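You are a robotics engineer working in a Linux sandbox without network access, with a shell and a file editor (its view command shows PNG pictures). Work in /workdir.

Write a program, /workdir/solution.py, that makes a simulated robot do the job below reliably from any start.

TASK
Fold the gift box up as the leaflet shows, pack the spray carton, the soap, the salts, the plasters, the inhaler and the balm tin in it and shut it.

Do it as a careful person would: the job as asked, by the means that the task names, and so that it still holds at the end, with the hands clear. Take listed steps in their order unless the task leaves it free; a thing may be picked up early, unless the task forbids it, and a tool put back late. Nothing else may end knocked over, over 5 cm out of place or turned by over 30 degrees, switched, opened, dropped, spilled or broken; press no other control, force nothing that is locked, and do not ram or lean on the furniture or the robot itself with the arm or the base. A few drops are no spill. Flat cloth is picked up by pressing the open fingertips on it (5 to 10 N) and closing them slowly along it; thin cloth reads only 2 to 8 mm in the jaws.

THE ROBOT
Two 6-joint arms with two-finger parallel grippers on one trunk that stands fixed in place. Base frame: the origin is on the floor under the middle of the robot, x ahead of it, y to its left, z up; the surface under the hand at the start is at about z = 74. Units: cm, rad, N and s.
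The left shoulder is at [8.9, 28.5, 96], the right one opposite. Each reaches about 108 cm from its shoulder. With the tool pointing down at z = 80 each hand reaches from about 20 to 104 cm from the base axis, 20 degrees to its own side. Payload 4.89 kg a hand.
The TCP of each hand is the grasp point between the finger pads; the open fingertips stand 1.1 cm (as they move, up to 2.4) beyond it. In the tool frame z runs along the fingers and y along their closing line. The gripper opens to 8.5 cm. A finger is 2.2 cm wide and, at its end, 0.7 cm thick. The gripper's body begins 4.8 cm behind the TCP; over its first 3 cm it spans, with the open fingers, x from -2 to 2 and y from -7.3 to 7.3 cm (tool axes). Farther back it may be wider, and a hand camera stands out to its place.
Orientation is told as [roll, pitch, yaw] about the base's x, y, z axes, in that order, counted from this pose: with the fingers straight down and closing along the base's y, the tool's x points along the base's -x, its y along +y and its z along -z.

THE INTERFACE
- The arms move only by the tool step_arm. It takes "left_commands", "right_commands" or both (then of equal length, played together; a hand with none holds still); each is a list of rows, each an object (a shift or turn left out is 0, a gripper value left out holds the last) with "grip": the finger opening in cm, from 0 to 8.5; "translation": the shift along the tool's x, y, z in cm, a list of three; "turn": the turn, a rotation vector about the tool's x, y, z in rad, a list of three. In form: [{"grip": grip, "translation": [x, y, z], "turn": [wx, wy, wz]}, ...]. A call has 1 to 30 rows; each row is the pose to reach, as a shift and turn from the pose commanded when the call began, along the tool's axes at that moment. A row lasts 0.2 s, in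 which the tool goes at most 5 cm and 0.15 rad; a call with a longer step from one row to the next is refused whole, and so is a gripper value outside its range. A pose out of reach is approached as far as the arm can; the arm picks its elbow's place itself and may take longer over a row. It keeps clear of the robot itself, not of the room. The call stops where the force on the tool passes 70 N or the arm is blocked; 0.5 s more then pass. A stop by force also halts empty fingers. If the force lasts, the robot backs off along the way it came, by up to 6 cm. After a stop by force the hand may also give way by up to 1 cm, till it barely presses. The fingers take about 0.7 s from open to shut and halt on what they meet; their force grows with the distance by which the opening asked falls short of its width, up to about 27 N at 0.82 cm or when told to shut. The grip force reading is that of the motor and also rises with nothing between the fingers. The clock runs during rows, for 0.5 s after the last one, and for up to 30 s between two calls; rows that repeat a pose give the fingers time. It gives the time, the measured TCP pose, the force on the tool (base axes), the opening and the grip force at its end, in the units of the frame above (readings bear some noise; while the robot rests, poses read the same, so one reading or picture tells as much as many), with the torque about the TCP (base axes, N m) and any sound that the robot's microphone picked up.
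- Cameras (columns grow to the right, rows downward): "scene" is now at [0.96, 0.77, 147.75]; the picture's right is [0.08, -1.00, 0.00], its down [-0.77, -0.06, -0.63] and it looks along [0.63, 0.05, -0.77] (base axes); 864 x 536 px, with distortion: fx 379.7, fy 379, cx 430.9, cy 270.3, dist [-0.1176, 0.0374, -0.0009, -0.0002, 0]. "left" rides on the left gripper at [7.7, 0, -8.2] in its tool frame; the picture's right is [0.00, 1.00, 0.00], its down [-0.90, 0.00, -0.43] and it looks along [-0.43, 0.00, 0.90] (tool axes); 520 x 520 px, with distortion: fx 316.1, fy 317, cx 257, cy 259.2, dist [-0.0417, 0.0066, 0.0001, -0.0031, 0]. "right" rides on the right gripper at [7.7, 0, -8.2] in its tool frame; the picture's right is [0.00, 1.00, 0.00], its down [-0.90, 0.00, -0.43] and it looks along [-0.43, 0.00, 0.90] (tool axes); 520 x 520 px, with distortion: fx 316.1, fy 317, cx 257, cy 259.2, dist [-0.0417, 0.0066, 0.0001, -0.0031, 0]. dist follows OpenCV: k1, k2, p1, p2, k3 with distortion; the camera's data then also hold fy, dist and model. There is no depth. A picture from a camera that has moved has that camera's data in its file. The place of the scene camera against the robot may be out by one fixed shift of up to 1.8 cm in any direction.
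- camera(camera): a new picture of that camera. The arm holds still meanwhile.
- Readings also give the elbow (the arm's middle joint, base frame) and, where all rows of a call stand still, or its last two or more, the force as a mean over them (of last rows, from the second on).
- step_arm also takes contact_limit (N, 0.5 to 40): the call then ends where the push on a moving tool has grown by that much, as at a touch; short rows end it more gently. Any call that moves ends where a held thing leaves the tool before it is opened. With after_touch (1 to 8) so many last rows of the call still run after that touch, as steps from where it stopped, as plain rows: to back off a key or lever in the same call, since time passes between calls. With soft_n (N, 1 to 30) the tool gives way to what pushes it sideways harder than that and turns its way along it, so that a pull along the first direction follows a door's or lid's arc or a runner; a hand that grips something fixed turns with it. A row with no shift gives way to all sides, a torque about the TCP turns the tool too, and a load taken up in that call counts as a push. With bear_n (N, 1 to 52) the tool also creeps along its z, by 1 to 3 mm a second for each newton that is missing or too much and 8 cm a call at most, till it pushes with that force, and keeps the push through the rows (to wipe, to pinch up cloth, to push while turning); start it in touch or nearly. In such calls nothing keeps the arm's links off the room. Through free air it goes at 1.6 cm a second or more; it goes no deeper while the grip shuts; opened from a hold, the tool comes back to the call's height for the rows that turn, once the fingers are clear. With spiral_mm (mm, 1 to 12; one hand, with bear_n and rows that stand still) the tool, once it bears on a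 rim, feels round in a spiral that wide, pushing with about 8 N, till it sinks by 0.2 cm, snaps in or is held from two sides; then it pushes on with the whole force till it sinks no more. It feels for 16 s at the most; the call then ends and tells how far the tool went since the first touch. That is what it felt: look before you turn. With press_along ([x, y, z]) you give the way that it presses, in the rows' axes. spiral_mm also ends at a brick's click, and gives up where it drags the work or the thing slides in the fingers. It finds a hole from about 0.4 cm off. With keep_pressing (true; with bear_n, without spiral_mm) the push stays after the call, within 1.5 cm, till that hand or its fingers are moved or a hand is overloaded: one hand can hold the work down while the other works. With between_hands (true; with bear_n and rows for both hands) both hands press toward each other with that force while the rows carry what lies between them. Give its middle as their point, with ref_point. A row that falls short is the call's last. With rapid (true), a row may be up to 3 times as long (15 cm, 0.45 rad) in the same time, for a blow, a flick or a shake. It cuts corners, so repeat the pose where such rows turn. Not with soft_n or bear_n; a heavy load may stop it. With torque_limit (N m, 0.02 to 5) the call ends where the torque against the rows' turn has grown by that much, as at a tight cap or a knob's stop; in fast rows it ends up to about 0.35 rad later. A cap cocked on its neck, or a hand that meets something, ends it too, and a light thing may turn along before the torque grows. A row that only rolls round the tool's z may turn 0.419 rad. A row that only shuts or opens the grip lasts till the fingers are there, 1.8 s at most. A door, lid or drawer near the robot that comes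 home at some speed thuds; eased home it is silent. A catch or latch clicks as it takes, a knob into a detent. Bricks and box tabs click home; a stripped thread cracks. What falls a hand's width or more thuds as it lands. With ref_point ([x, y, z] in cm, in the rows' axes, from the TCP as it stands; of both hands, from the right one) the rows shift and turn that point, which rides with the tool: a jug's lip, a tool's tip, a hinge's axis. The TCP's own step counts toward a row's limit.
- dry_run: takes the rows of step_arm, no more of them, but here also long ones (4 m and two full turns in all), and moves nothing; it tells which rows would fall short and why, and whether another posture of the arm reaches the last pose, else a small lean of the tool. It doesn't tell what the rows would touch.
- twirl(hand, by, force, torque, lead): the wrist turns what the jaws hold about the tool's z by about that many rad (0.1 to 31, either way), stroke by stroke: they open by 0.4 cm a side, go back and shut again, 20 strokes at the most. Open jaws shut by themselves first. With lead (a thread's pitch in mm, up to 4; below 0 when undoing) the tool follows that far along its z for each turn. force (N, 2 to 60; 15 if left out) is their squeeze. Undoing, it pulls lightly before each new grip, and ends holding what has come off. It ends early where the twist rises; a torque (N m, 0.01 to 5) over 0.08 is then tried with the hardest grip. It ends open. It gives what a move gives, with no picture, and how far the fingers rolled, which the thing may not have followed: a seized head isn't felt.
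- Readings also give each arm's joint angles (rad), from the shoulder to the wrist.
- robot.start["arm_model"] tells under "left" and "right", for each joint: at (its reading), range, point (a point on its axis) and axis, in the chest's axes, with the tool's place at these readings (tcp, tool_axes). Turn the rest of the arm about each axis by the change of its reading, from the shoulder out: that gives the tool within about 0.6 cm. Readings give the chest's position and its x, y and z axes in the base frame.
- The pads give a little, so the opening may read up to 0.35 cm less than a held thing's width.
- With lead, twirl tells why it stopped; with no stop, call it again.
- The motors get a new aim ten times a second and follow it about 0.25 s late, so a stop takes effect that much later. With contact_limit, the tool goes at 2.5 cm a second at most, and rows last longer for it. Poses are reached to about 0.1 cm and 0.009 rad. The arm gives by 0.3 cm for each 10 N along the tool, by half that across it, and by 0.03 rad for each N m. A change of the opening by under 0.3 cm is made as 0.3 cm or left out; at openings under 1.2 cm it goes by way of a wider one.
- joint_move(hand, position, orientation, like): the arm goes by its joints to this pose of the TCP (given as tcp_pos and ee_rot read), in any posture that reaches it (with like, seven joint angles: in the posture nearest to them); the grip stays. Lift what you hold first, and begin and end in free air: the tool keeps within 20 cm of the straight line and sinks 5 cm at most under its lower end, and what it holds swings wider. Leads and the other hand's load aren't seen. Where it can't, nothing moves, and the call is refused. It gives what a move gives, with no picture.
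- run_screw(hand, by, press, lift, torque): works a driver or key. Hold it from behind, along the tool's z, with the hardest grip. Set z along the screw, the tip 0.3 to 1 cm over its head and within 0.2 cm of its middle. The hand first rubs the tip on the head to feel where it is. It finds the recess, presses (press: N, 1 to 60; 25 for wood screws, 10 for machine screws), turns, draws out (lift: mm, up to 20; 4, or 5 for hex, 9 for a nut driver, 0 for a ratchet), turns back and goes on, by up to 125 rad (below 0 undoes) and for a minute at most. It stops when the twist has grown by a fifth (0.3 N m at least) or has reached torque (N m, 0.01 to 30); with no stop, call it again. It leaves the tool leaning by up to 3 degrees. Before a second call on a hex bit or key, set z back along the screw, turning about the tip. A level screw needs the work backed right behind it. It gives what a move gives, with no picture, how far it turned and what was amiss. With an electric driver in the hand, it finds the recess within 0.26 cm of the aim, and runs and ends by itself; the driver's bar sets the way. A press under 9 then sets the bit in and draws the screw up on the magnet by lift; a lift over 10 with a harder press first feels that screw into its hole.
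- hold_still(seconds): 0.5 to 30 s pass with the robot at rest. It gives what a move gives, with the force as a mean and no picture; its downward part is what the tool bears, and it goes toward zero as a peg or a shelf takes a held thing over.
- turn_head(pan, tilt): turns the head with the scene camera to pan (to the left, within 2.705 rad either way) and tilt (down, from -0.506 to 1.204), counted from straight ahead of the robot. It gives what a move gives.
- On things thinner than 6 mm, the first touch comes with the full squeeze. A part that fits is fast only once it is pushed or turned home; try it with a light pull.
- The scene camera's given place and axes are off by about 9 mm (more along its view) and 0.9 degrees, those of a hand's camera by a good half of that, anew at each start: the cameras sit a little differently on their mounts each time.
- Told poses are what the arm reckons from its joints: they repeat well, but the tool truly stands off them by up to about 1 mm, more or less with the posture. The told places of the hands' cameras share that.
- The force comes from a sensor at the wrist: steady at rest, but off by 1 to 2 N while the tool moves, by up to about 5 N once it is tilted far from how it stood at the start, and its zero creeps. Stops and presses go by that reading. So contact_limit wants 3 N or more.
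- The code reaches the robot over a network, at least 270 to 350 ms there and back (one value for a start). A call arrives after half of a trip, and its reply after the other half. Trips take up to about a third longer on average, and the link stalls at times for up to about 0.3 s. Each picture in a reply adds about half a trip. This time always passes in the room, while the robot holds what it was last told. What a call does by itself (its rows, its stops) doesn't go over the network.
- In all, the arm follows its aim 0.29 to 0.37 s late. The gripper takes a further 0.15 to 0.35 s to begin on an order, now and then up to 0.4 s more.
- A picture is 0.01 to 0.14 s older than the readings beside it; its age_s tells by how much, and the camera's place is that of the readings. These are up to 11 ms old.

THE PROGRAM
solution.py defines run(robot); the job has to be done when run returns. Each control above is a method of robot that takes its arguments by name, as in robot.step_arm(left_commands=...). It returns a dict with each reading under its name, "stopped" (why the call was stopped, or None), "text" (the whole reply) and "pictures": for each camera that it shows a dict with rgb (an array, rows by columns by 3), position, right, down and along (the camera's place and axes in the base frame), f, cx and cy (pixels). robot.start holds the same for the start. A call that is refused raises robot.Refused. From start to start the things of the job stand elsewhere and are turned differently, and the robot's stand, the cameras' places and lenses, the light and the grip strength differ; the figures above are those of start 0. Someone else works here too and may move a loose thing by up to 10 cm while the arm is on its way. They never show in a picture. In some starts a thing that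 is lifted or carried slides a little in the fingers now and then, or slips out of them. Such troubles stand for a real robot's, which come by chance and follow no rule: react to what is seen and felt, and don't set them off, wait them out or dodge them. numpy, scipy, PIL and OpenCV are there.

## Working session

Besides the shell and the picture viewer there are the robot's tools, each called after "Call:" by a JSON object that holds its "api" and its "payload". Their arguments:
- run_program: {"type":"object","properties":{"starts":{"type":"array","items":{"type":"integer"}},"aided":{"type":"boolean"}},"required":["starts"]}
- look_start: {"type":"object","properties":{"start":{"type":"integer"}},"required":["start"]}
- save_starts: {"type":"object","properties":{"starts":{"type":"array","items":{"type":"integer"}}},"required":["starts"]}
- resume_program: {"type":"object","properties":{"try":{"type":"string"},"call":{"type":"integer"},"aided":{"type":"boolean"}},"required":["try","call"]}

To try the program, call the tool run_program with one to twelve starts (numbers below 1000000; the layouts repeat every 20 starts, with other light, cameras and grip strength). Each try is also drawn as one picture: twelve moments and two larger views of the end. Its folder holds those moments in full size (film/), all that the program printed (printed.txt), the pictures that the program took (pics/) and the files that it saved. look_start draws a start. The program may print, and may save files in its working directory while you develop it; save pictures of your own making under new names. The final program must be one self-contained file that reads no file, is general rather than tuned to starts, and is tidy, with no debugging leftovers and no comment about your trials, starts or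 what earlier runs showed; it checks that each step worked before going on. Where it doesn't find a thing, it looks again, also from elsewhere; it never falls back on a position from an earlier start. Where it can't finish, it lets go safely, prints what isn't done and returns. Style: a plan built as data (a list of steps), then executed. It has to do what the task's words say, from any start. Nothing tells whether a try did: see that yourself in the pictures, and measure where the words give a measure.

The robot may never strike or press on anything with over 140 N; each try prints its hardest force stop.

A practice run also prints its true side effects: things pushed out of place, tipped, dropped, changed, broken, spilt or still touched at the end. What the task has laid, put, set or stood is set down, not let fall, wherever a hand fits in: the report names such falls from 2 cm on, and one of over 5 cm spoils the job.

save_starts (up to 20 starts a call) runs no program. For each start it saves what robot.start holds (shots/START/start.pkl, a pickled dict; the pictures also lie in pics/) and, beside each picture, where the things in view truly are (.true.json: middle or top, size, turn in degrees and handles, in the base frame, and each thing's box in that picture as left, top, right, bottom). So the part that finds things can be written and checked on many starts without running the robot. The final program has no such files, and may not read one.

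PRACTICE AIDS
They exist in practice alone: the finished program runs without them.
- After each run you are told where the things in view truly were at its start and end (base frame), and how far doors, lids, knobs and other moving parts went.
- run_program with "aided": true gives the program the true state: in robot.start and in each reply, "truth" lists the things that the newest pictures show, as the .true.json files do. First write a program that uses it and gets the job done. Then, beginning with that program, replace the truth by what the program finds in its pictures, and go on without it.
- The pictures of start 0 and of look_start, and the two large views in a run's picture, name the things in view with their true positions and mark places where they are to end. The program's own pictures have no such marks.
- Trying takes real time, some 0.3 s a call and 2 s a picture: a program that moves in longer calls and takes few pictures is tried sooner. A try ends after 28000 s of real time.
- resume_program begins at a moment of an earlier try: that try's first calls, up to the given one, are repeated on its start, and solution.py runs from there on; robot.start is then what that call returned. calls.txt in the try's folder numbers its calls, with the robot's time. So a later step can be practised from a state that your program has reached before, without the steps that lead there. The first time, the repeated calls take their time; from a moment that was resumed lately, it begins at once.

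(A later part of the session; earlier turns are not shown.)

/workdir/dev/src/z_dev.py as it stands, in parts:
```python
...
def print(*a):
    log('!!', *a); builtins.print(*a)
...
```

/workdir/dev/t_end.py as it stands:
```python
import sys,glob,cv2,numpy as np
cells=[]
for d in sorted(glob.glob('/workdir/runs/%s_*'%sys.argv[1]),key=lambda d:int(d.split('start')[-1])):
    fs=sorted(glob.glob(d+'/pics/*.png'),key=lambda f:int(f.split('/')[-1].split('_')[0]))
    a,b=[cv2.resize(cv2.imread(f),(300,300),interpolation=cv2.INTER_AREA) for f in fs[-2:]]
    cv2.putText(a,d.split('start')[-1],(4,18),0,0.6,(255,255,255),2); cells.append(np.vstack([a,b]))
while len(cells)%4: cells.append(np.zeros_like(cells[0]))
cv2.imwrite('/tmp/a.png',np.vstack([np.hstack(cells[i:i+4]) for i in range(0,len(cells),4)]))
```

View /tmp/a.png

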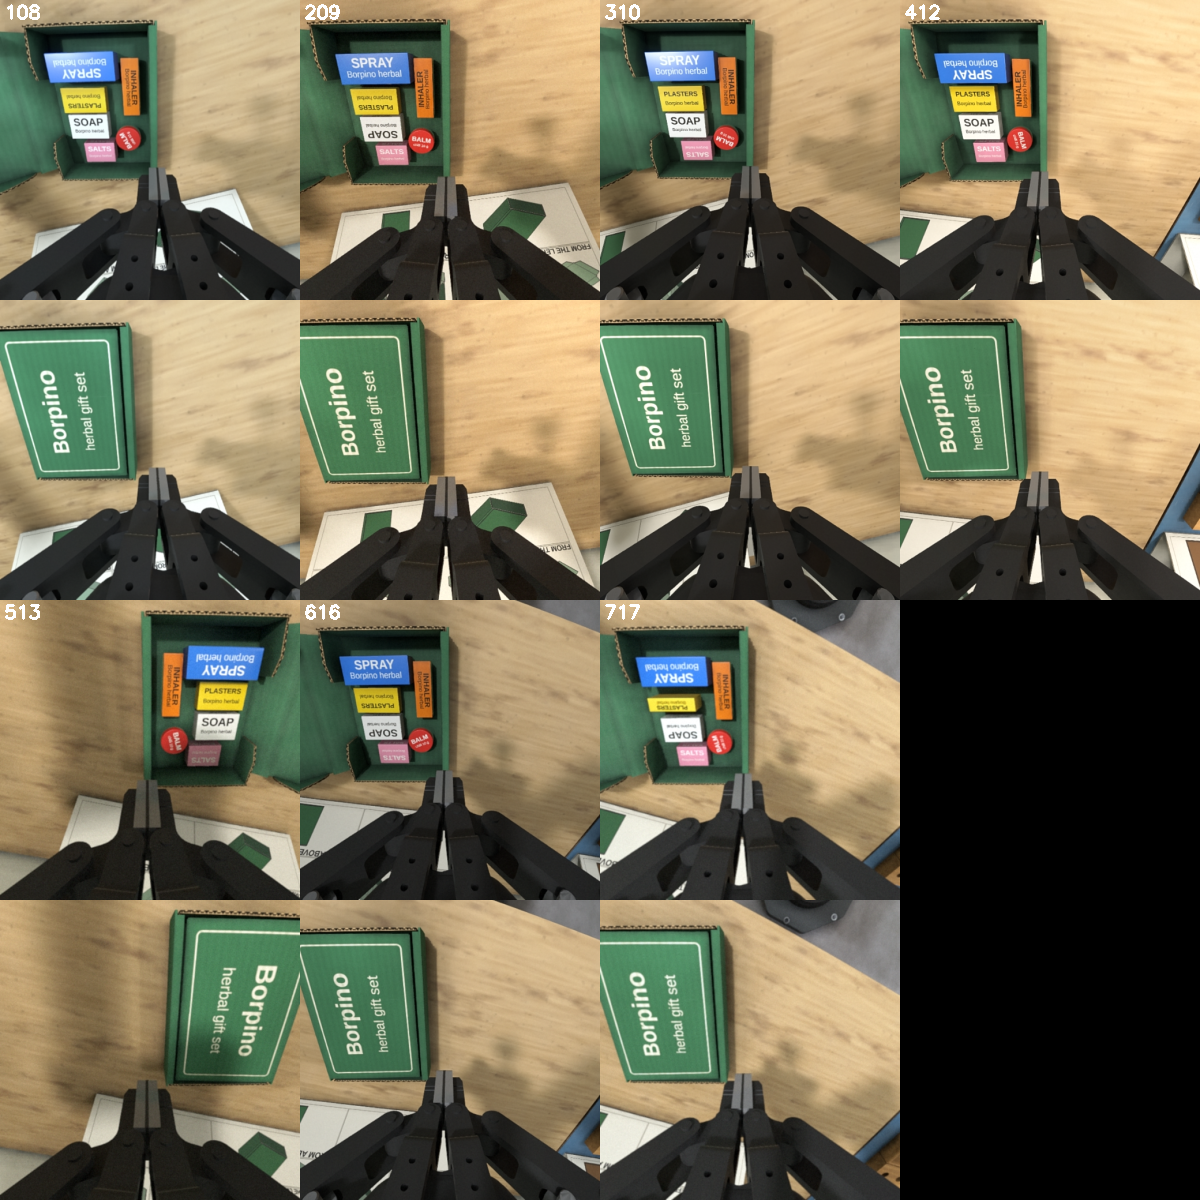

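Call:
{"api": "run_program", "payload": {"starts": [820,901,1002,1103,1204,1305,1418]}}

```text
start 820: the program ran to its end; ended at 1066 s after 449 calls; force stops 0; side effects: none; picture: runs/089_start820/film.png
truly, at the start (base frame, cm): gift box middle [54.3, 14.7, 74.1], turned -172.0 degrees; spray carton middle [39.7, 43.0, 75.6], turned 90.0 degrees; gift box inside top [54.3, 14.5, 74.3], turned -172.0 degrees; soap middle [82.0, 25.3, 75.0], turned -8.0 degrees; salts middle [50.3, -37.2, 75.1], turned -161.0 degrees; plasters middle [45.7, -17.8, 74.8], turned 130.0 degrees; inhaler middle [60.1, -35.5, 75.1], turned -140.0 degrees; balm tin middle [73.9, 22.7, 74.9], turned 73.0 degrees; gift box left front ear middle [64.9, 25.9, 74.1], turned to -0.0 degrees (shut 90.0, open 0.0); gift box wall top middle [52.6, 26.9, 74.1], turned to -0.0 degrees (shut 90.0, open 0.0); gift box inner wall middle [52.3, 29.6, 74.1], turned to 0.0 degrees (shut 90.0, open 0.0); gift box front wall middle [53.0, 24.2, 74.1], turned to -0.0 degrees (shut 90.0, open 0.0); gift box left side middle [66.2, 16.3, 74.1], turned to 0.0 degrees (shut 90.0, open 0.0); gift box lid flap middle [57.8, -12.3, 74.1], turned to 0.0 degrees (shut 90.0, open 0.0); gift box right front ear middle [41.0, 22.8, 74.1], turned to -0.0 degrees (shut 90.0, open 0.0); gift box lid middle [56.7, -3.8, 74.1], turned to 0.0 degrees (shut 90.0, open 0.0)
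truly, at the end (base frame, cm): gift box middle [53.9, 14.6, 74.1], turned -172.0 degrees; gift box inside top [53.9, 14.4, 74.3], turned -172.0 degrees; wooden tray middle [55.0, 61.8, 75.5], turned -90.0 degrees; gift box wall top middle [52.9, 21.4, 79.0], turned to 80.9 degrees (shut 90.0, open 0.0); gift box right back ear middle [47.9, 6.9, 76.6], turned to 89.7 degrees (shut 90.0, open 0.0); gift box front wall middle [52.9, 21.7, 76.6], turned to 89.5 degrees (shut 90.0, open 0.0); gift box inner wall middle [53.0, 21.0, 76.7], turned to 98.1 degrees (shut 90.0, open 0.0); gift box back wall middle [54.9, 7.4, 76.6], turned to 87.6 degrees (shut 90.0, open 0.0); gift box lid flap middle [53.0, 20.6, 76.3], turned to 84.4 degrees (shut 90.0, open 0.0); yellow sample bottle middle [45.6, -50.0, 77.5], turned -105.0 degrees; purple sample bottle middle [56.6, -49.0, 77.5], turned -78.0 degrees; box leaflet middle [81.9, -7.6, 87.3], turned -88.0 degrees; gift box right lid wing middle [45.2, 12.9, 76.8], turned to 100.1 degrees (shut 90.0, open 0.0); gift box lid middle [54.0, 13.9, 78.6], turned to 95.2 degrees (shut 90.0, open 0.0); gift box right side middle [44.3, 13.3, 76.6], turned to 89.7 degrees (shut 90.0, open 0.0); massage stick middle [50.0, 82.1, 74.9], turned -90.0 degrees
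truly, parts that move: gift box left front ear turns from 90 (shut) to 0 (open) degrees: -0 at the start, -22.4 to 144.3 on the way, 89.6 at the end; gift box wall top turns from 90 (shut) to 0 (open) degrees: -0 at the start, -0.4 to 97.9 on the way, 80.9 at the end; gift box inner wall turns from 90 (shut) to 0 (open) degrees: 0 at the start, -0.1 to 109.6 on the way, 98.1 at the end; gift box front wall turns from 90 (shut) to 0 (open) degrees: -0 at the start, -0 to 90.9 on the way, 89.5 at the end; gift box left side turns from 90 (shut) to 0 (open) degrees: 0 at the start, 0 to 144.1 on the way, 88.8 at the end; gift box lid flap turns from 90 (shut) to 0 (open) degrees: 0 at the start, 0 to 100.6 on the way, 84.4 at the end; gift box right front ear turns from 90 (shut) to 0 (open) degrees: -0 at the start, -18.9 to 145.6 on the way, 89.6 at the end; gift box lid turns from 90 (shut) to 0 (open) degrees: 0 at the start, -0.2 to 95.2 on the way, 95.2 at the end
shut the lid: the holding hand does not bear on the box

start 901: the program ran to its end; ended at 1132 s after 464 calls; force stops 0; side effects: none; picture: runs/089_start901/film.png
truly, at the start (base frame, cm): gift box middle [59.9, -1.2, 74.1], turned -163.0 degrees; spray carton middle [58.0, 36.4, 75.6], turned -109.0 degrees; gift box inside top [59.9, -1.3, 74.3], turned -163.0 degrees; soap middle [87.4, 26.8, 75.0], turned -142.0 degrees; salts middle [48.0, -22.1, 75.1], turned 57.0 degrees; plasters middle [83.4, -31.8, 74.8], turned -126.0 degrees; inhaler middle [59.5, -36.6, 75.1], turned 45.0 degrees; balm tin middle [91.9, 35.0, 74.9], turned -91.0 degrees; gift box right back ear middle [51.2, -13.8, 74.1], turned to 0.0 degrees (shut 90.0, open 0.0); gift box right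 lid wing middle [54.9, -22.5, 74.1], turned to 0.0 degrees (shut 90.0, open 0.0); gift box lid middle [65.3, -19.0, 74.1], turned to -0.0 degrees (shut 90.0, open 0.0); gift box back wall middle [62.7, -10.3, 74.1], turned to -0.0 degrees (shut 90.0, open 0.0); gift box right side middle [48.3, -4.7, 74.1], turned to 0.0 degrees (shut 90.0, open 0.0); gift box lid flap middle [67.9, -27.2, 74.1], turned to 0.0 degrees (shut 90.0, open 0.0); gift box inner wall middle [55.5, 13.2, 74.1], turned to -0.0 degrees (shut 90.0, open 0.0); gift box left lid wing middle [76.0, -16.0, 74.1], turned to 0.0 degrees (shut 90.0, open 0.0)
truly, at the end (base frame, cm): gift box middle [59.1, -1.4, 74.1], turned -162.0 degrees; gift box inside top [59.1, -1.6, 74.3], turned -162.0 degrees; yellow sample bottle middle [55.6, -50.0, 77.5], turned -105.0 degrees; purple sample bottle middle [66.6, -49.0, 77.5], turned -78.0 degrees; red sample bottle middle [60.6, -57.0, 77.5], turned -87.0 degrees; gift box right back ear middle [54.6, -10.1, 76.6], turned to 89.7 degrees (shut 90.0, open 0.0); gift box wall top middle [57.0, 5.1, 79.0], turned to 82.4 degrees (shut 90.0, open 0.0); gift box front wall middle [56.9, 5.4, 76.6], turned to 89.5 degrees (shut 90.0, open 0.0); gift box inner wall middle [57.1, 4.8, 76.7], turned to 98.0 degrees (shut 90.0, open 0.0); gift box back wall middle [61.4, -8.4, 76.6], turned to 87.5 degrees (shut 90.0, open 0.0); gift box lid flap middle [57.2, 4.3, 76.4], turned to 83.3 degrees (shut 90.0, open 0.0); blue sample bottle middle [54.6, -64.0, 77.5], turned -69.0 degrees; gift box right front ear middle [50.6, 3.0, 76.6], turned to 89.6 degrees (shut 90.0, open 0.0); green sample bottle middle [72.6, -58.0, 77.5], turned -96.0 degrees; gift box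 right lid wing middle [50.7, -4.7, 76.9], turned to 97.2 degrees (shut 90.0, open 0.0); gift box right side middle [49.9, -4.5, 76.6], turned to 89.6 degrees (shut 90.0, open 0.0)
truly, parts that move: gift box right back ear turns from 90 (shut) to 0 (open) degrees: 0 at the start, -22.4 to 144.1 on the way, 89.7 at the end; gift box right lid wing turns from 90 (shut) to 0 (open) degrees: 0 at the start, 0 to 167.6 on the way, 97.2 at the end; gift box lid turns from 90 (shut) to 0 (open) degrees: -0 at the start, -0.2 to 94.8 on the way, 94.8 at the end; gift box back wall turns from 90 (shut) to 0 (open) degrees: -0 at the start, -0.1 to 88.1 on the way, 87.5 at the end; gift box right side turns from 90 (shut) to 0 (open) degrees: 0 at the start, 0 to 144.1 on the way, 89.6 at the end; gift box lid flap turns from 90 (shut) to 0 (open) degrees: 0 at the start, 0 to 99.8 on the way, 83.3 at the end; gift box inner wall turns from 90 (shut) to 0 (open) degrees: -0 at the start, -0.2 to 110.5 on the way, 98 at the end; gift box left lid wing turns from 90 (shut) to 0 (open) degrees: 0 at the start, 0 to 168.4 on the way, 97.7 at the end
pack the spray carton: the fingers have not closed on the middle of the spray carton

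start 1002: the program ran to its end; ended at 1083 s after 435 calls; force stops 0; side effects: none; picture: runs/089_start1002/film.png
truly, at the start (base frame, cm): gift box middle [46.7, -12.5, 74.1], turned 8.0 degrees; spray carton middle [40.3, 25.6, 75.6], turned -11.0 degrees; gift box inside top [46.7, -12.4, 74.3], turned 8.0 degrees; soap middle [39.4, 40.3, 75.0], turned -84.0 degrees; salts middle [61.8, 2.2, 75.1], turned 84.0 degrees; plasters middle [42.9, -36.3, 74.8], turned 16.0 degrees; inhaler middle [60.0, -40.9, 75.1], turned 116.0 degrees; balm tin middle [58.0, 33.4, 74.9], turned -60.0 degrees; purple sample bottle middle [51.6, -49.0, 77.5], turned -78.0 degrees; gift box right front ear middle [60.0, -20.6, 74.1], turned to -0.0 degrees (shut 90.0, open 0.0); gift box inner wall middle [48.8, -27.4, 74.1], turned to 0.0 degrees (shut 90.0, open 0.0); gift box wall top middle [48.4, -24.7, 74.1], turned to -0.0 degrees (shut 90.0, open 0.0); gift box front wall middle [48.0, -22.0, 74.1], turned to -0.0 degrees (shut 90.0, open 0.0); green sample bottle middle [57.6, -58.0, 77.5], turned -96.0 degrees; box leaflet middle [75.8, -1.5, 87.3], turned -88.0 degrees; tray leaflet middle [78.9, 68.3, 87.3], turned -90.0 degrees
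truly, at the end (base frame, cm): gift box middle [47.5, -12.7, 74.1], turned 7.0 degrees; spray carton middle [41.8, -11.8, 75.9], turned 98.0 degrees; gift box inside top [47.5, -12.5, 74.3], turned 7.0 degrees; soap middle [49.5, -10.1, 75.3], turned 98.0 degrees; salts middle [53.8, -10.8, 75.4], turned 97.0 degrees; plasters middle [45.7, -10.4, 75.1], turned 98.0 degrees; inhaler middle [45.1, -16.8, 75.4], turned -172.0 degrees; balm tin middle [52.3, -15.2, 75.2], turned 37.0 degrees; yellow sample bottle middle [40.6, -50.0, 77.5], turned -105.0 degrees; purple sample bottle middle [51.6, -49.0, 77.5], turned -78.0 degrees; red sample bottle middle [45.6, -57.0, 77.5], turned -87.0 degrees; blue sample bottle middle [39.6, -64.0, 77.5], turned -69.0 degrees; green sample bottle middle [57.6, -58.0, 77.5], turned -96.0 degrees; gift box wall top middle [48.4, -19.5, 79.0], turned to 82.3 degrees (shut 90.0, open 0.0); gift box back wall middle [46.6, -5.5, 76.6], turned to 87.6 degrees (shut 90.0, open 0.0); gift box front wall middle [48.4, -19.8, 76.6], turned to 89.5 degrees (shut 90.0, open 0.0)
truly, parts that move: gift box right front ear turns from 90 (shut) to 0 (open) degrees: -0 at the start, -20.8 to 143.5 on the way, 89.6 at the end; gift box inner wall turns from 90 (shut) to 0 (open) degrees: 0 at the start, -0.1 to 109.7 on the way, 98.1 at the end; gift box wall top turns from 90 (shut) to 0 (open) degrees: -0 at the start, -0.4 to 98 on the way, 82.3 at the end; gift box front wall turns from 90 (shut) to 0 (open) degrees: -0 at the start, -0 to 91.7 on the way, 89.5 at the end; gift box lid turns from 90 (shut) to 0 (open) degrees: 0 at the start, -0.2 to 94.7 on the way, 94.7 at the end; gift box lid flap turns from 90 (shut) to 0 (open) degrees: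 0 at the start, 0 to 99.9 on the way, 83.3 at the end; gift box back wall turns from 90 (shut) to 0 (open) degrees: -0 at the start, -0 to 88.7 on the way, 87.6 at the end; gift box left lid wing turns from 90 (shut) to 0 (open) degrees: 0 at the start, 0 to 168.2 on the way, 97.8 at the end

start 1103: the program ran to its end; ended at 1098 s after 439 calls; force stops 0; side effects: none; picture: runs/089_start1103/film.png
truly, at the start (base frame, cm): gift box middle [51.9, -7.5, 74.1], turned 11.0 degrees; spray carton middle [49.6, 38.5, 75.6], turned 45.0 degrees; gift box inside top [51.9, -7.3, 74.3], turned 11.0 degrees; soap middle [61.7, 22.3, 75.0], turned -53.0 degrees; salts middle [58.3, -38.6, 75.1], turned 76.0 degrees; plasters middle [72.2, -27.5, 74.8], turned -103.0 degrees; inhaler middle [51.6, -34.2, 75.1], turned -84.0 degrees; balm tin middle [65.1, 14.6, 74.9], turned 8.0 degrees; gift box inner wall middle [54.8, -22.2, 74.1], turned to 0.0 degrees (shut 90.0, open 0.0); gift box wall top middle [54.3, -19.6, 74.1], turned to -0.0 degrees (shut 90.0, open 0.0); gift box right front ear middle [65.6, -14.7, 74.1], turned to -0.0 degrees (shut 90.0, open 0.0); gift box right lid wing middle [59.0, 13.2, 74.1], turned to 0.0 degrees (shut 90.0, open 0.0); gift box front wall middle [53.7, -16.9, 74.1], turned to -0.0 degrees (shut 90.0, open 0.0); box leaflet middle [83.3, -0.1, 87.3], turned -94.0 degrees; purple sample bottle middle [56.6, -49.0, 77.5], turned -78.0 degrees; gift box right back ear middle [61.9, 4.2, 74.1], turned to 0.0 degrees (shut 90.0, open 0.0)
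truly, at the end (base frame, cm): gift box middle [52.8, -7.3, 74.1], turned 11.0 degrees; spray carton middle [47.2, -6.7, 75.9], turned 101.0 degrees; gift box inside top [52.8, -7.2, 74.3], turned 11.0 degrees; soap middle [54.8, -4.4, 75.3], turned 101.0 degrees; salts middle [58.9, -4.8, 75.4], turned 101.0 degrees; plasters middle [51.0, -4.9, 75.1], turned -79.0 degrees; inhaler middle [50.8, -11.8, 75.4], turned 11.0 degrees; balm tin middle [57.9, -9.5, 75.2], turned 110.0 degrees; yellow sample bottle middle [45.6, -50.0, 77.5], turned -105.0 degrees; purple sample bottle middle [56.6, -49.0, 77.5], turned -78.0 degrees; red sample bottle middle [50.6, -57.0, 77.5], turned -87.0 degrees; green sample bottle middle [62.6, -58.0, 77.5], turned -96.0 degrees; blue sample bottle middle [44.6, -64.0, 77.5], turned -69.0 degrees; gift box wall top middle [54.1, -14.1, 79.0], turned to 81.2 degrees (shut 90.0, open 0.0); gift box back wall middle [51.4, -0.2, 76.6], turned to 87.6 degrees (shut 90.0, open 0.0); gift box front wall middle [54.1, -14.4, 76.6], turned to 89.5 degrees (shut 90.0, open 0.0)
truly, parts that move: gift box inner wall turns from 90 (shut) to 0 (open) degrees: 0 at the start, -0.1 to 109.5 on the way, 98 at the end; gift box wall top turns from 90 (shut) to 0 (open) degrees: -0 at the start, -0.4 to 98.4 on the way, 81.2 at the end; gift box right front ear turns from 90 (shut) to 0 (open) degrees: -0 at the start, -18.7 to 144.4 on the way, 89.6 at the end; gift box right lid wing turns from 90 (shut) to 0 (open) degrees: 0 at the start, 0 to 170.2 on the way, 99 at the end; gift box front wall turns from 90 (shut) to 0 (open) degrees: -0 at the start, -0 to 91.7 on the way, 89.5 at the end; gift box right back ear turns from 90 (shut) to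 0 (open) degrees: 0 at the start, -18.7 to 144.8 on the way, 85.4 at the end; gift box lid turns from 90 (shut) to 0 (open) degrees: 0 at the start, -0.2 to 95.2 on the way, 95.2 at the end; gift box lid flap turns from 90 (shut) to 0 (open) degrees: 0 at the start, 0 to 99.2 on the way, 84.3 at the end

start 1204: the program ran to its end; ended at 1197 s after 475 calls; force stops 0; side effects: none; picture: runs/089_start1204/film.png
truly, at the start (base frame, cm): gift box middle [57.6, 3.4, 74.1], turned 147.0 degrees; spray carton middle [83.0, 22.7, 75.6], turned 41.0 degrees; gift box inside top [57.5, 3.3, 74.3], turned 147.0 degrees; soap middle [55.5, 27.2, 75.0], turned 142.0 degrees; salts middle [55.3, -32.1, 75.1], turned 104.0 degrees; plasters middle [74.8, -33.7, 74.8], turned 4.0 degrees; inhaler middle [85.9, -34.1, 75.1], turned -51.0 degrees; balm tin middle [69.7, 29.7, 74.9], turned 76.0 degrees; gift box right front ear middle [52.8, 18.2, 74.1], turned to -0.0 degrees (shut 90.0, open 0.0); gift box left lid wing middle [56.6, -18.4, 74.1], turned to 0.0 degrees (shut 90.0, open 0.0); gift box lid flap middle [42.9, -19.5, 74.1], turned to 0.0 degrees (shut 90.0, open 0.0); gift box lid middle [47.5, -12.2, 74.1], turned to -0.0 degrees (shut 90.0, open 0.0); gift box right side middle [47.5, 10.0, 74.1], turned to 0.0 degrees (shut 90.0, open 0.0); gift box front wall middle [62.8, 11.5, 74.1], turned to -0.0 degrees (shut 90.0, open 0.0); gift box wall top middle [64.3, 13.8, 74.1], turned to -0.0 degrees (shut 90.0, open 0.0); gift box inner wall middle [65.8, 16.0, 74.1], turned to -0.0 degrees (shut 90.0, open 0.0)
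truly, at the end (base frame, cm): gift box middle [58.7, 3.4, 74.1], turned 148.0 degrees; gift box inside top [58.6, 3.3, 74.3], turned 148.0 degrees; wooden tray middle [60.0, 56.8, 75.5], turned -90.0 degrees; yellow sample bottle middle [50.6, -55.0, 77.5], turned -105.0 degrees; gift box right front ear middle [56.7, 12.8, 76.6], turned to 89.6 degrees (shut 90.0, open 0.0); purple sample bottle middle [61.6, -54.0, 77.5], turned -78.0 degrees; gift box wall top middle [62.4, 9.2, 79.0], turned to 81.1 degrees (shut 90.0, open 0.0); gift box back wall middle [54.8, -2.7, 76.6], turned to 87.6 degrees (shut 90.0, open 0.0); gift box right side middle [50.5, 8.6, 76.6], turned to 89.7 degrees (shut 90.0, open 0.0); gift box right lid wing middle [50.9, 7.8, 76.8], turned to 99.6 degrees (shut 90.0, open 0.0); gift box front wall middle [62.5, 9.5, 76.6], turned to 89.5 degrees (shut 90.0, open 0.0); gift box inner wall middle [62.2, 8.9, 76.7], turned to 98.0 degrees (shut 90.0, open 0.0); gift box lid flap middle [61.9, 8.5, 76.3], turned to 84.5 degrees (shut 90.0, open 0.0); red sample bottle middle [55.6, -62.0, 77.5], turned -87.0 degrees; gift box left lid wing middle [66.0, -1.7, 76.8], turned to 100.1 degrees (shut 90.0, open 0.0); gift box left side middle [66.9, -1.7, 76.6], turned to 89.7 degrees (shut 90.0, open 0.0)
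truly, parts that move: gift box right front ear turns from 90 (shut) to 0 (open) degrees: -0 at the start, -12.2 to 144.3 on the way, 89.6 at the end; gift box left lid wing turns from 90 (shut) to 0 (open) degrees: 0 at the start, 0 to 172 on the way, 100.1 at the end; gift box lid flap turns from 90 (shut) to 0 (open) degrees: 0 at the start, 0 to 99.3 on the way, 84.5 at the end; gift box lid turns from 90 (shut) to 0 (open) degrees: -0 at the start, -0.2 to 95.2 on the way, 95.2 at the end; gift box right side turns from 90 (shut) to 0 (open) degrees: 0 at the start, 0 to 140.4 on the way, 89.7 at the end; gift box front wall turns from 90 (shut) to 0 (open) degrees: -0 at the start, -0 to 91.7 on the way, 89.5 at the end; gift box wall top turns from 90 (shut) to 0 (open) degrees: -0 at the start, -0.4 to 98.3 on the way, 81.1 at the end; gift box inner wall turns from 90 (shut) to 0 (open) degrees: -0 at the start, -0.1 to 109.1 on the way, 98 at the end
raise the front wall: the finger has slipped off the front wall
pack the spray carton: it has slipped out of the fingers
pack the inhaler: it has slipped out of the fingers

start 1305: the program ran to its end; ended at 1053 s after 454 calls; force stops 0; side effects: none; picture: runs/089_start1305/film.png
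truly, at the start (base frame, cm): gift box middle [64.8, -3.1, 74.1], turned 170.0 degrees; spray carton middle [57.2, 33.1, 75.6], turned 106.0 degrees; gift box inside top [64.8, -3.2, 74.3], turned 170.0 degrees; soap middle [56.9, 23.4, 75.0], turned -94.0 degrees; salts middle [44.5, -30.9, 75.1], turned 113.0 degrees; plasters middle [61.4, -39.5, 74.8], turned 21.0 degrees; inhaler middle [46.8, -39.6, 75.1], turned 39.0 degrees; balm tin middle [81.8, 23.7, 74.9], turned -6.0 degrees; gift box right front ear middle [54.6, 8.6, 74.1], turned to -0.0 degrees (shut 90.0, open 0.0); gift box inner wall middle [67.3, 11.7, 74.1], turned to -0.0 degrees (shut 90.0, open 0.0); gift box wall top middle [66.9, 9.1, 74.1], turned to -0.0 degrees (shut 90.0, open 0.0); gift box lid flap middle [60.2, -29.9, 74.1], turned to 0.0 degrees (shut 90.0, open 0.0); gift box front wall middle [66.4, 6.4, 74.1], turned to -0.0 degrees (shut 90.0, open 0.0); gift box right side middle [52.9, -1.0, 74.1], turned to 0.0 degrees (shut 90.0, open 0.0); gift box right lid wing middle [50.7, -19.8, 74.1], turned to 0.0 degrees (shut 90.0, open 0.0); gift box lid middle [61.6, -21.4, 74.1], turned to -0.0 degrees (shut 90.0, open 0.0)
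truly, at the end (base frame, cm): gift box middle [62.5, -2.0, 74.1], turned 171.0 degrees; gift box inside top [62.4, -2.2, 74.3], turned 171.0 degrees; wooden tray middle [60.0, 51.8, 75.5], turned -90.0 degrees; purple sample bottle middle [61.6, -59.0, 77.5], turned -78.0 degrees; yellow sample bottle middle [50.6, -60.0, 77.5], turned -105.0 degrees; gift box wall top middle [63.6, 4.7, 79.0], turned to 81.3 degrees (shut 90.0, open 0.0); gift box back wall middle [61.3, -9.2, 76.6], turned to 87.6 degrees (shut 90.0, open 0.0); gift box front wall middle [63.6, 5.1, 76.6], turned to 89.5 degrees (shut 90.0, open 0.0); gift box inner wall middle [63.5, 4.4, 76.7], turned to 97.7 degrees (shut 90.0, open 0.0); gift box right back ear middle [54.5, -7.6, 76.6], turned to 89.7 degrees (shut 90.0, open 0.0); gift box lid flap middle [63.4, 3.9, 76.3], turned to 84.4 degrees (shut 90.0, open 0.0); red sample bottle middle [55.6, -67.0, 77.5], turned -87.0 degrees; gift box right side middle [52.9, -0.4, 76.6], turned to 89.7 degrees (shut 90.0, open 0.0); gift box lid middle [62.3, -2.7, 78.6], turned to 95.2 degrees (shut 90.0, open 0.0); gift box right lid wing middle [53.5, -1.0, 76.8], turned to 98.0 degrees (shut 90.0, open 0.0); box leaflet middle [88.7, -17.9, 87.3], turned -94.0 degrees
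truly, parts that move: gift box right front ear turns from 90 (shut) to 0 (open) degrees: -0 at the start, -13.4 to 143.3 on the way, 89.6 at the end; gift box inner wall turns from 90 (shut) to 0 (open) degrees: -0 at the start, -0.2 to 109.8 on the way, 97.7 at the end; gift box wall top turns from 90 (shut) to 0 (open) degrees: -0 at the start, -0.5 to 98.3 on the way, 81.3 at the end; gift box lid flap turns from 90 (shut) to 0 (open) degrees: 0 at the start, 0 to 97.6 on the way, 84.4 at the end; gift box front wall turns from 90 (shut) to 0 (open) degrees: -0 at the start, -0 to 91.6 on the way, 89.5 at the end; gift box right side turns from 90 (shut) to 0 (open) degrees: 0 at the start, 0 to 140.9 on the way, 89.7 at the end; gift box right lid wing turns from 90 (shut) to 0 (open) degrees: 0 at the start, 0 to 169 on the way, 98 at the end; gift box lid turns from 90 (shut) to 0 (open) degrees: -0 at the start, -0.2 to 95.2 on the way, 95.2 at the end
make room round the blank: the blank has not slid far enough
pack the inhaler: the fingers have not closed on the middle of the inhaler

start 1418: the program ran to its end; ended at 1055 s after 432 calls; force stops 0; side effects: none; picture: runs/089_start1418/film.png
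truly, at the start (base frame, cm): gift box middle [67.2, 1.6, 74.1], turned -175.0 degrees; spray carton middle [66.2, 28.3, 75.6], turned -95.0 degrees; gift box inside top [67.2, 1.4, 74.3], turned -175.0 degrees; soap middle [75.7, 25.1, 75.0], turned -99.0 degrees; salts middle [90.9, -30.3, 75.1], turned 168.0 degrees; plasters middle [72.1, -46.8, 74.8], turned 132.0 degrees; inhaler middle [56.4, -41.3, 75.1], turned -106.0 degrees; balm tin middle [88.1, 33.1, 74.9], turned -128.0 degrees; gift box inner wall middle [65.9, 16.5, 74.1], turned to -0.0 degrees (shut 90.0, open 0.0); gift box wall top middle [66.2, 13.9, 74.1], turned to -0.0 degrees (shut 90.0, open 0.0); gift box front wall middle [66.4, 11.1, 74.1], turned to -0.0 degrees (shut 90.0, open 0.0); gift box right front ear middle [54.4, 10.3, 74.1], turned to -0.0 degrees (shut 90.0, open 0.0); gift box left front ear middle [78.4, 12.3, 74.1], turned to -0.0 degrees (shut 90.0, open 0.0); gift box right lid wing middle [57.7, -18.2, 74.1], turned to 0.0 degrees (shut 90.0, open 0.0); gift box right back ear middle [55.9, -8.9, 74.1], turned to 0.0 degrees (shut 90.0, open 0.0); gift box right side middle [55.1, 0.6, 74.1], turned to 0.0 degrees (shut 90.0, open 0.0)
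truly, at the end (base frame, cm): gift box middle [68.0, 1.4, 74.1], turned -175.0 degrees; gift box inside top [68.0, 1.3, 74.3], turned -175.0 degrees; yellow sample bottle middle [60.6, -55.0, 77.5], turned -105.0 degrees; purple sample bottle middle [71.6, -54.0, 77.5], turned -78.0 degrees; gift box wall top middle [67.4, 8.2, 79.0], turned to 80.9 degrees (shut 90.0, open 0.0); wooden tray middle [70.0, 56.8, 75.5], turned -90.0 degrees; gift box right back ear middle [61.7, -6.0, 76.6], turned to 89.7 degrees (shut 90.0, open 0.0); gift box front wall middle [67.4, 8.6, 76.6], turned to 89.5 degrees (shut 90.0, open 0.0); gift box inner wall middle [67.4, 7.9, 76.7], turned to 98.2 degrees (shut 90.0, open 0.0); gift box back wall middle [68.7, -5.8, 76.6], turned to 87.6 degrees (shut 90.0, open 0.0); gift box lid flap middle [67.5, 7.4, 76.3], turned to 84.4 degrees (shut 90.0, open 0.0); red sample bottle middle [65.6, -62.0, 77.5], turned -87.0 degrees; gift box lid middle [68.1, 0.7, 78.6], turned to 95.2 degrees (shut 90.0, open 0.0); gift box right lid wing middle [59.2, 0.1, 76.8], turned to 99.0 degrees (shut 90.0, open 0.0); gift box right side middle [58.4, 0.5, 76.6], turned to 89.7 degrees (shut 90.0, open 0.0); green sample bottle middle [77.6, -63.0, 77.5], turned -96.0 degrees
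truly, parts that move: gift box inner wall turns from 90 (shut) to 0 (open) degrees: -0 at the start, -0.2 to 109.7 on the way, 98.2 at the end; gift box wall top turns from 90 (shut) to 0 (open) degrees: -0 at the start, -0.5 to 98.3 on the way, 80.9 at the end; gift box front wall turns from 90 (shut) to 0 (open) degrees: -0 at the start, -0 to 91.7 on the way, 89.5 at the end; gift box right front ear turns from 90 (shut) to 0 (open) degrees: -0 at the start, -17.4 to 144.4 on the way, 89.6 at the end; gift box left front ear turns from 90 (shut) to 0 (open) degrees: -0 at the start, -18.9 to 144.5 on the way, 89.6 at the end; gift box right lid wing turns from 90 (shut) to 0 (open) degrees: 0 at the start, 0 to 169.9 on the way, 99 at the end; gift box right back ear turns from 90 (shut) to 0 (open) degrees: 0 at the start, -17.4 to 146 on the way, 89.7 at the end; gift box right side turns from 90 (shut) to 0 (open) degrees: 0 at the start, 0 to 142.3 on the way, 89.7 at the end
pack the plasters: it has slipped out of the fingers
```

```bash
cd /workdir/dev && python3 t_end.py 089
```

```text
(no output)
```

View /tmp/a.png

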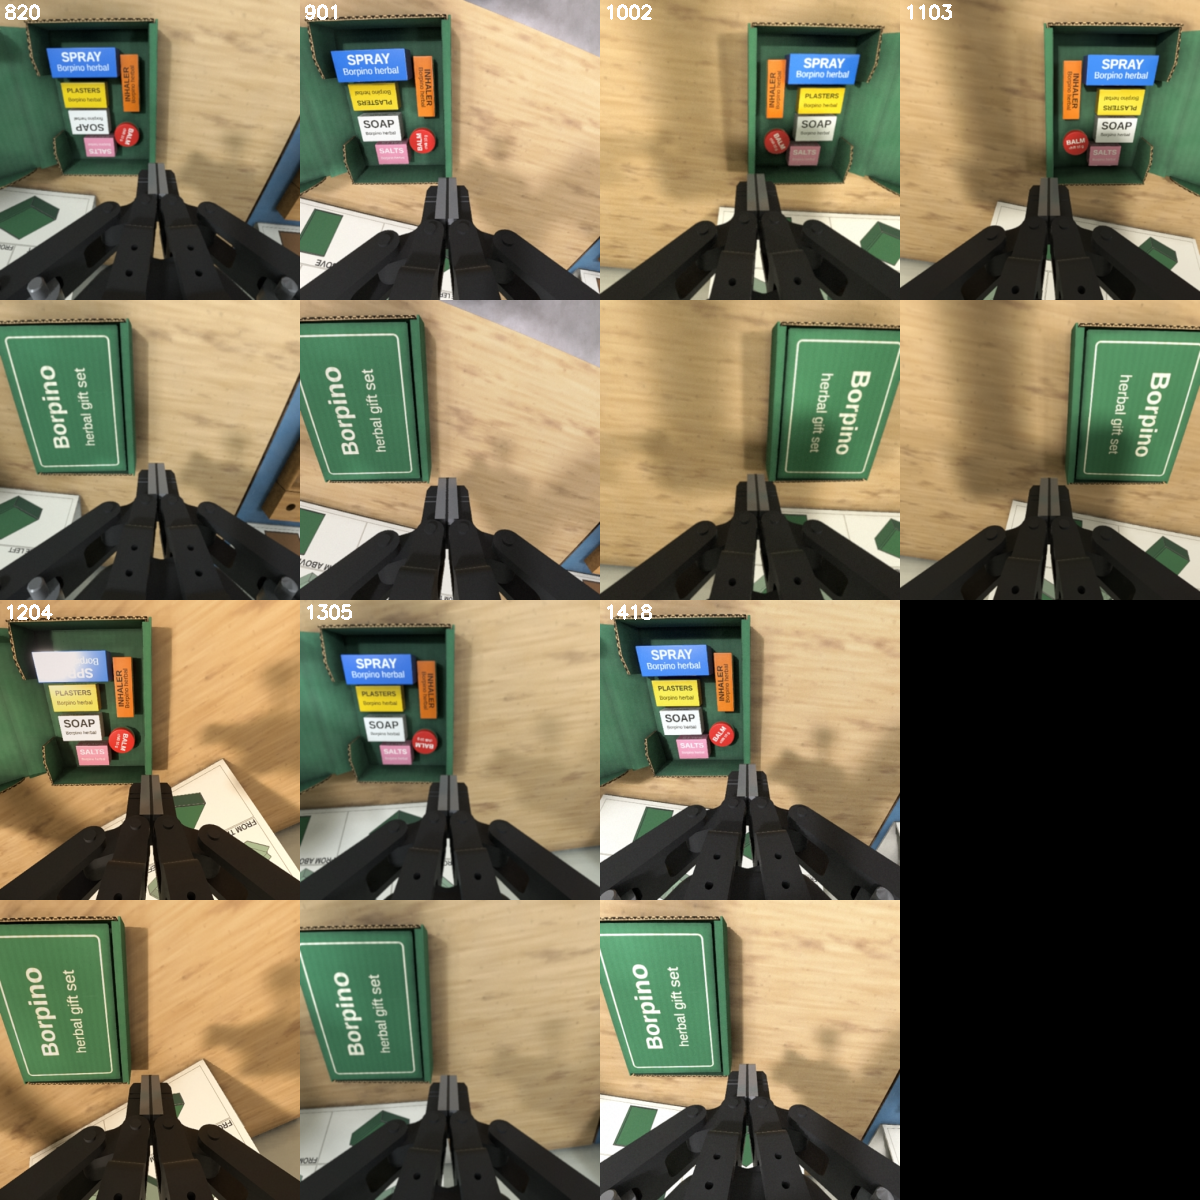

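```bash
cd /workdir/runs/089_start820 && tail -42 calls.txt | tr '\n' ';' | cut -c1-1200; ls pics | tail -8
```

```text
408 964.3 s step_arm;409 969.2 s step_arm;410 969.5 s camera;411 971.1 s step_arm;412 976.2 s step_arm;413 977.7 s step_arm;414 980.0 s step_arm;415 980.3 s camera;416 985.9 s step_arm;417 986.2 s camera;418 991.6 s step_arm;419 993.7 s step_arm;420 995.0 s step_arm;421 996.3 s hold_still;422 997.4 s step_arm;423 998.7 s hold_still;424 1003.6 s step_arm;425 1003.9 s camera;426 1009.4 s step_arm;427 1011.2 s step_arm;428 1016.4 s step_arm;429 1020.8 s step_arm;430 1023.7 s step_arm;431 1025.2 s step_arm;432 1026.4 s hold_still;433 1027.9 s step_arm;434 1029.6 s step_arm;435 1031.9 s step_arm;436 1034.7 s step_arm;437 1036.8 s step_arm;438 1039.1 s step_arm;439 1040.2 s step_arm;440 1041.2 s step_arm;441 1042.3 s step_arm;442 1045.1 s hold_still;443 1046.6 s step_arm;444 1047.8 s step_arm;445 1049.2 s step_arm;446 1054.3 s step_arm;447 1059.3 s step_arm;448 1059.6 s camera;449 1066.3 s step_arm;
467_left.json
467_left.png
469_left.json
469_left.png
478_left.json
478_left.png
502_left.json
502_left.png
```

```bash
cd /workdir && cat > solution.py <<'EOF'
import numpy as np
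from scipy.spatial.transform import Rotation
def run(robot):
    def show(t, r): print(t, r['left_tcp_pos'], r['left_ee_rot'], r['left_force'], r.get('stopped'), [l for l in r.get('text','').splitlines() if not l.startswith(('t:','left_','right_','chest','head'))])
    s = robot.start; show('start', s)
    A = Rotation.from_euler('xyz', s['left_ee_rot']).as_matrix() @ np.diag([-1., 1, -1])
    down = (np.array([0, 0, -1.]) @ A).tolist()
    for _ in range(2):
        show('press', robot.step_arm(left_commands=[{}] * 5, bear_n=15, keep_pressing=True, press_along=down))
    show('hold', robot.hold_still(seconds=1))
    robot.camera(camera='left'); robot.camera(camera='scene')
EOF
```

```text
(no output)
```

Call:
{"api": "resume_program", "payload": {"try": "089_start820", "call": 418}}

```text
start 820: the program ran to its end; ended at 998 s after 5 calls; force stops 0; side effects: gift box front is still touched; gift box roll is still touched; picture: runs/090_start820/film.png
truly, at the start (base frame, cm): gift box middle [54.3, 14.7, 74.1], turned -172.0 degrees; spray carton middle [39.7, 43.0, 75.6], turned 90.0 degrees; gift box inside top [54.3, 14.5, 74.3], turned -172.0 degrees; soap middle [82.0, 25.3, 75.0], turned -8.0 degrees; salts middle [50.3, -37.2, 75.1], turned -161.0 degrees; plasters middle [45.7, -17.8, 74.8], turned 130.0 degrees; inhaler middle [60.1, -35.5, 75.1], turned -140.0 degrees; balm tin middle [73.9, 22.7, 74.9], turned 73.0 degrees; gift box left front ear middle [64.9, 25.9, 74.1], turned to -0.0 degrees (shut 90.0, open 0.0); gift box wall top middle [52.6, 26.9, 74.1], turned to -0.0 degrees (shut 90.0, open 0.0); gift box inner wall middle [52.3, 29.6, 74.1], turned to 0.0 degrees (shut 90.0, open 0.0); gift box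 front wall middle [53.0, 24.2, 74.1], turned to -0.0 degrees (shut 90.0, open 0.0); gift box left side middle [66.2, 16.3, 74.1], turned to 0.0 degrees (shut 90.0, open 0.0); gift box lid flap middle [57.8, -12.3, 74.1], turned to 0.0 degrees (shut 90.0, open 0.0); gift box right front ear middle [41.0, 22.8, 74.1], turned to -0.0 degrees (shut 90.0, open 0.0); gift box lid middle [56.7, -3.8, 74.1], turned to 0.0 degrees (shut 90.0, open 0.0)
truly, at the end (base frame, cm): gift box middle [53.8, 14.7, 74.1], turned -172.0 degrees; spray carton middle [48.5, 12.3, 75.9], turned 98.0 degrees; gift box inside top [53.9, 14.6, 74.3], turned -172.0 degrees; soap middle [56.5, 12.7, 75.3], turned -82.0 degrees; salts middle [60.3, 14.3, 75.4], turned -82.0 degrees; plasters middle [52.8, 11.9, 75.1], turned 98.0 degrees; inhaler middle [50.4, 18.2, 75.4], turned -172.0 degrees; balm tin middle [57.9, 18.3, 75.2], turned -10.0 degrees; gift box wall top middle [52.9, 21.5, 79.0], turned to 80.9 degrees (shut 90.0, open 0.0); gift box front wall middle [52.9, 21.8, 76.6], turned to 89.7 degrees (shut 90.0, open 0.0); gift box inner wall middle [52.9, 21.1, 76.7], turned to 98.1 degrees (shut 90.0, open 0.0); gift box right side middle [44.2, 13.4, 76.6], turned to 88.8 degrees (shut 90.0, open 0.0); gift box left side middle [63.4, 16.1, 76.6], turned to 88.8 degrees (shut 90.0, open 0.0); gift box right back ear middle [47.9, 6.8, 76.6], turned to 85.3 degrees (shut 90.0, open 0.0); gift box left back ear middle [61.8, 8.7, 76.6], turned to 85.1 degrees (shut 90.0, open 0.0); gift box back wall middle [55.1, 5.8, 75.7], turned to 41.3 degrees (shut 90.0, open 0.0)
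truly, parts that move: gift box left front ear turns from 90 (shut) to 0 (open) degrees: -0 at the start, -22.4 to 144.3 on the way, 89.9 at the end; gift box wall top turns from 90 (shut) to 0 (open) degrees: -0 at the start, -0.4 to 97.9 on the way, 80.9 at the end; gift box inner wall turns from 90 (shut) to 0 (open) degrees: 0 at the start, -0.1 to 109.6 on the way, 98.1 at the end; gift box front wall turns from 90 (shut) to 0 (open) degrees: -0 at the start, -0 to 90.9 on the way, 89.7 at the end; gift box left side turns from 90 (shut) to 0 (open) degrees: 0 at the start, 0 to 144.1 on the way, 88.8 at the end; gift box lid flap turns from 90 (shut) to 0 (open) degrees: 0 at the start, 0 to 98 on the way, 51.9 at the end; gift box right front ear turns from 90 (shut) to 0 (open) degrees: -0 at the start, -18.9 to 145.6 on the way, 89.9 at the end; gift box lid turns from 90 (shut) to 0 (open) degrees: 0 at the start, -0.2 to 0.7 on the way, 0.3 at the end
start [52.6, 22.96, 82.08] [-0.002, -0.52, -1.424] [-0.4, -0.7, 2.5] None ["left joints allow a turn about the tool's z of: [1.396, -4.538]"]
press [52.6, 22.95, 81.16] [0.0, -0.52, -1.426] [-1.5, 0.1, 6.5] None ["left joints allow a turn about the tool's z of: [1.396, -4.538]"]
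press [52.62, 22.96, 81.12] [0.002, -0.524, -1.428] [-3.8, 1.8, 15.9] None ["left joints allow a turn about the tool's z of: [1.396, -4.538]"]
hold [52.62, 22.96, 81.12] [0.002, -0.524, -1.428] [-3.8, 1.7, 15.7] None []
```

```bash
cd /workdir && cp dev/final_v14.py solution.py; ls runs | tail -2
```

```text
089_start901
090_start820
```

```bash
cd /workdir && cmp solution.py runs/089_start820/solution.py && echo same
```

```text
same
```

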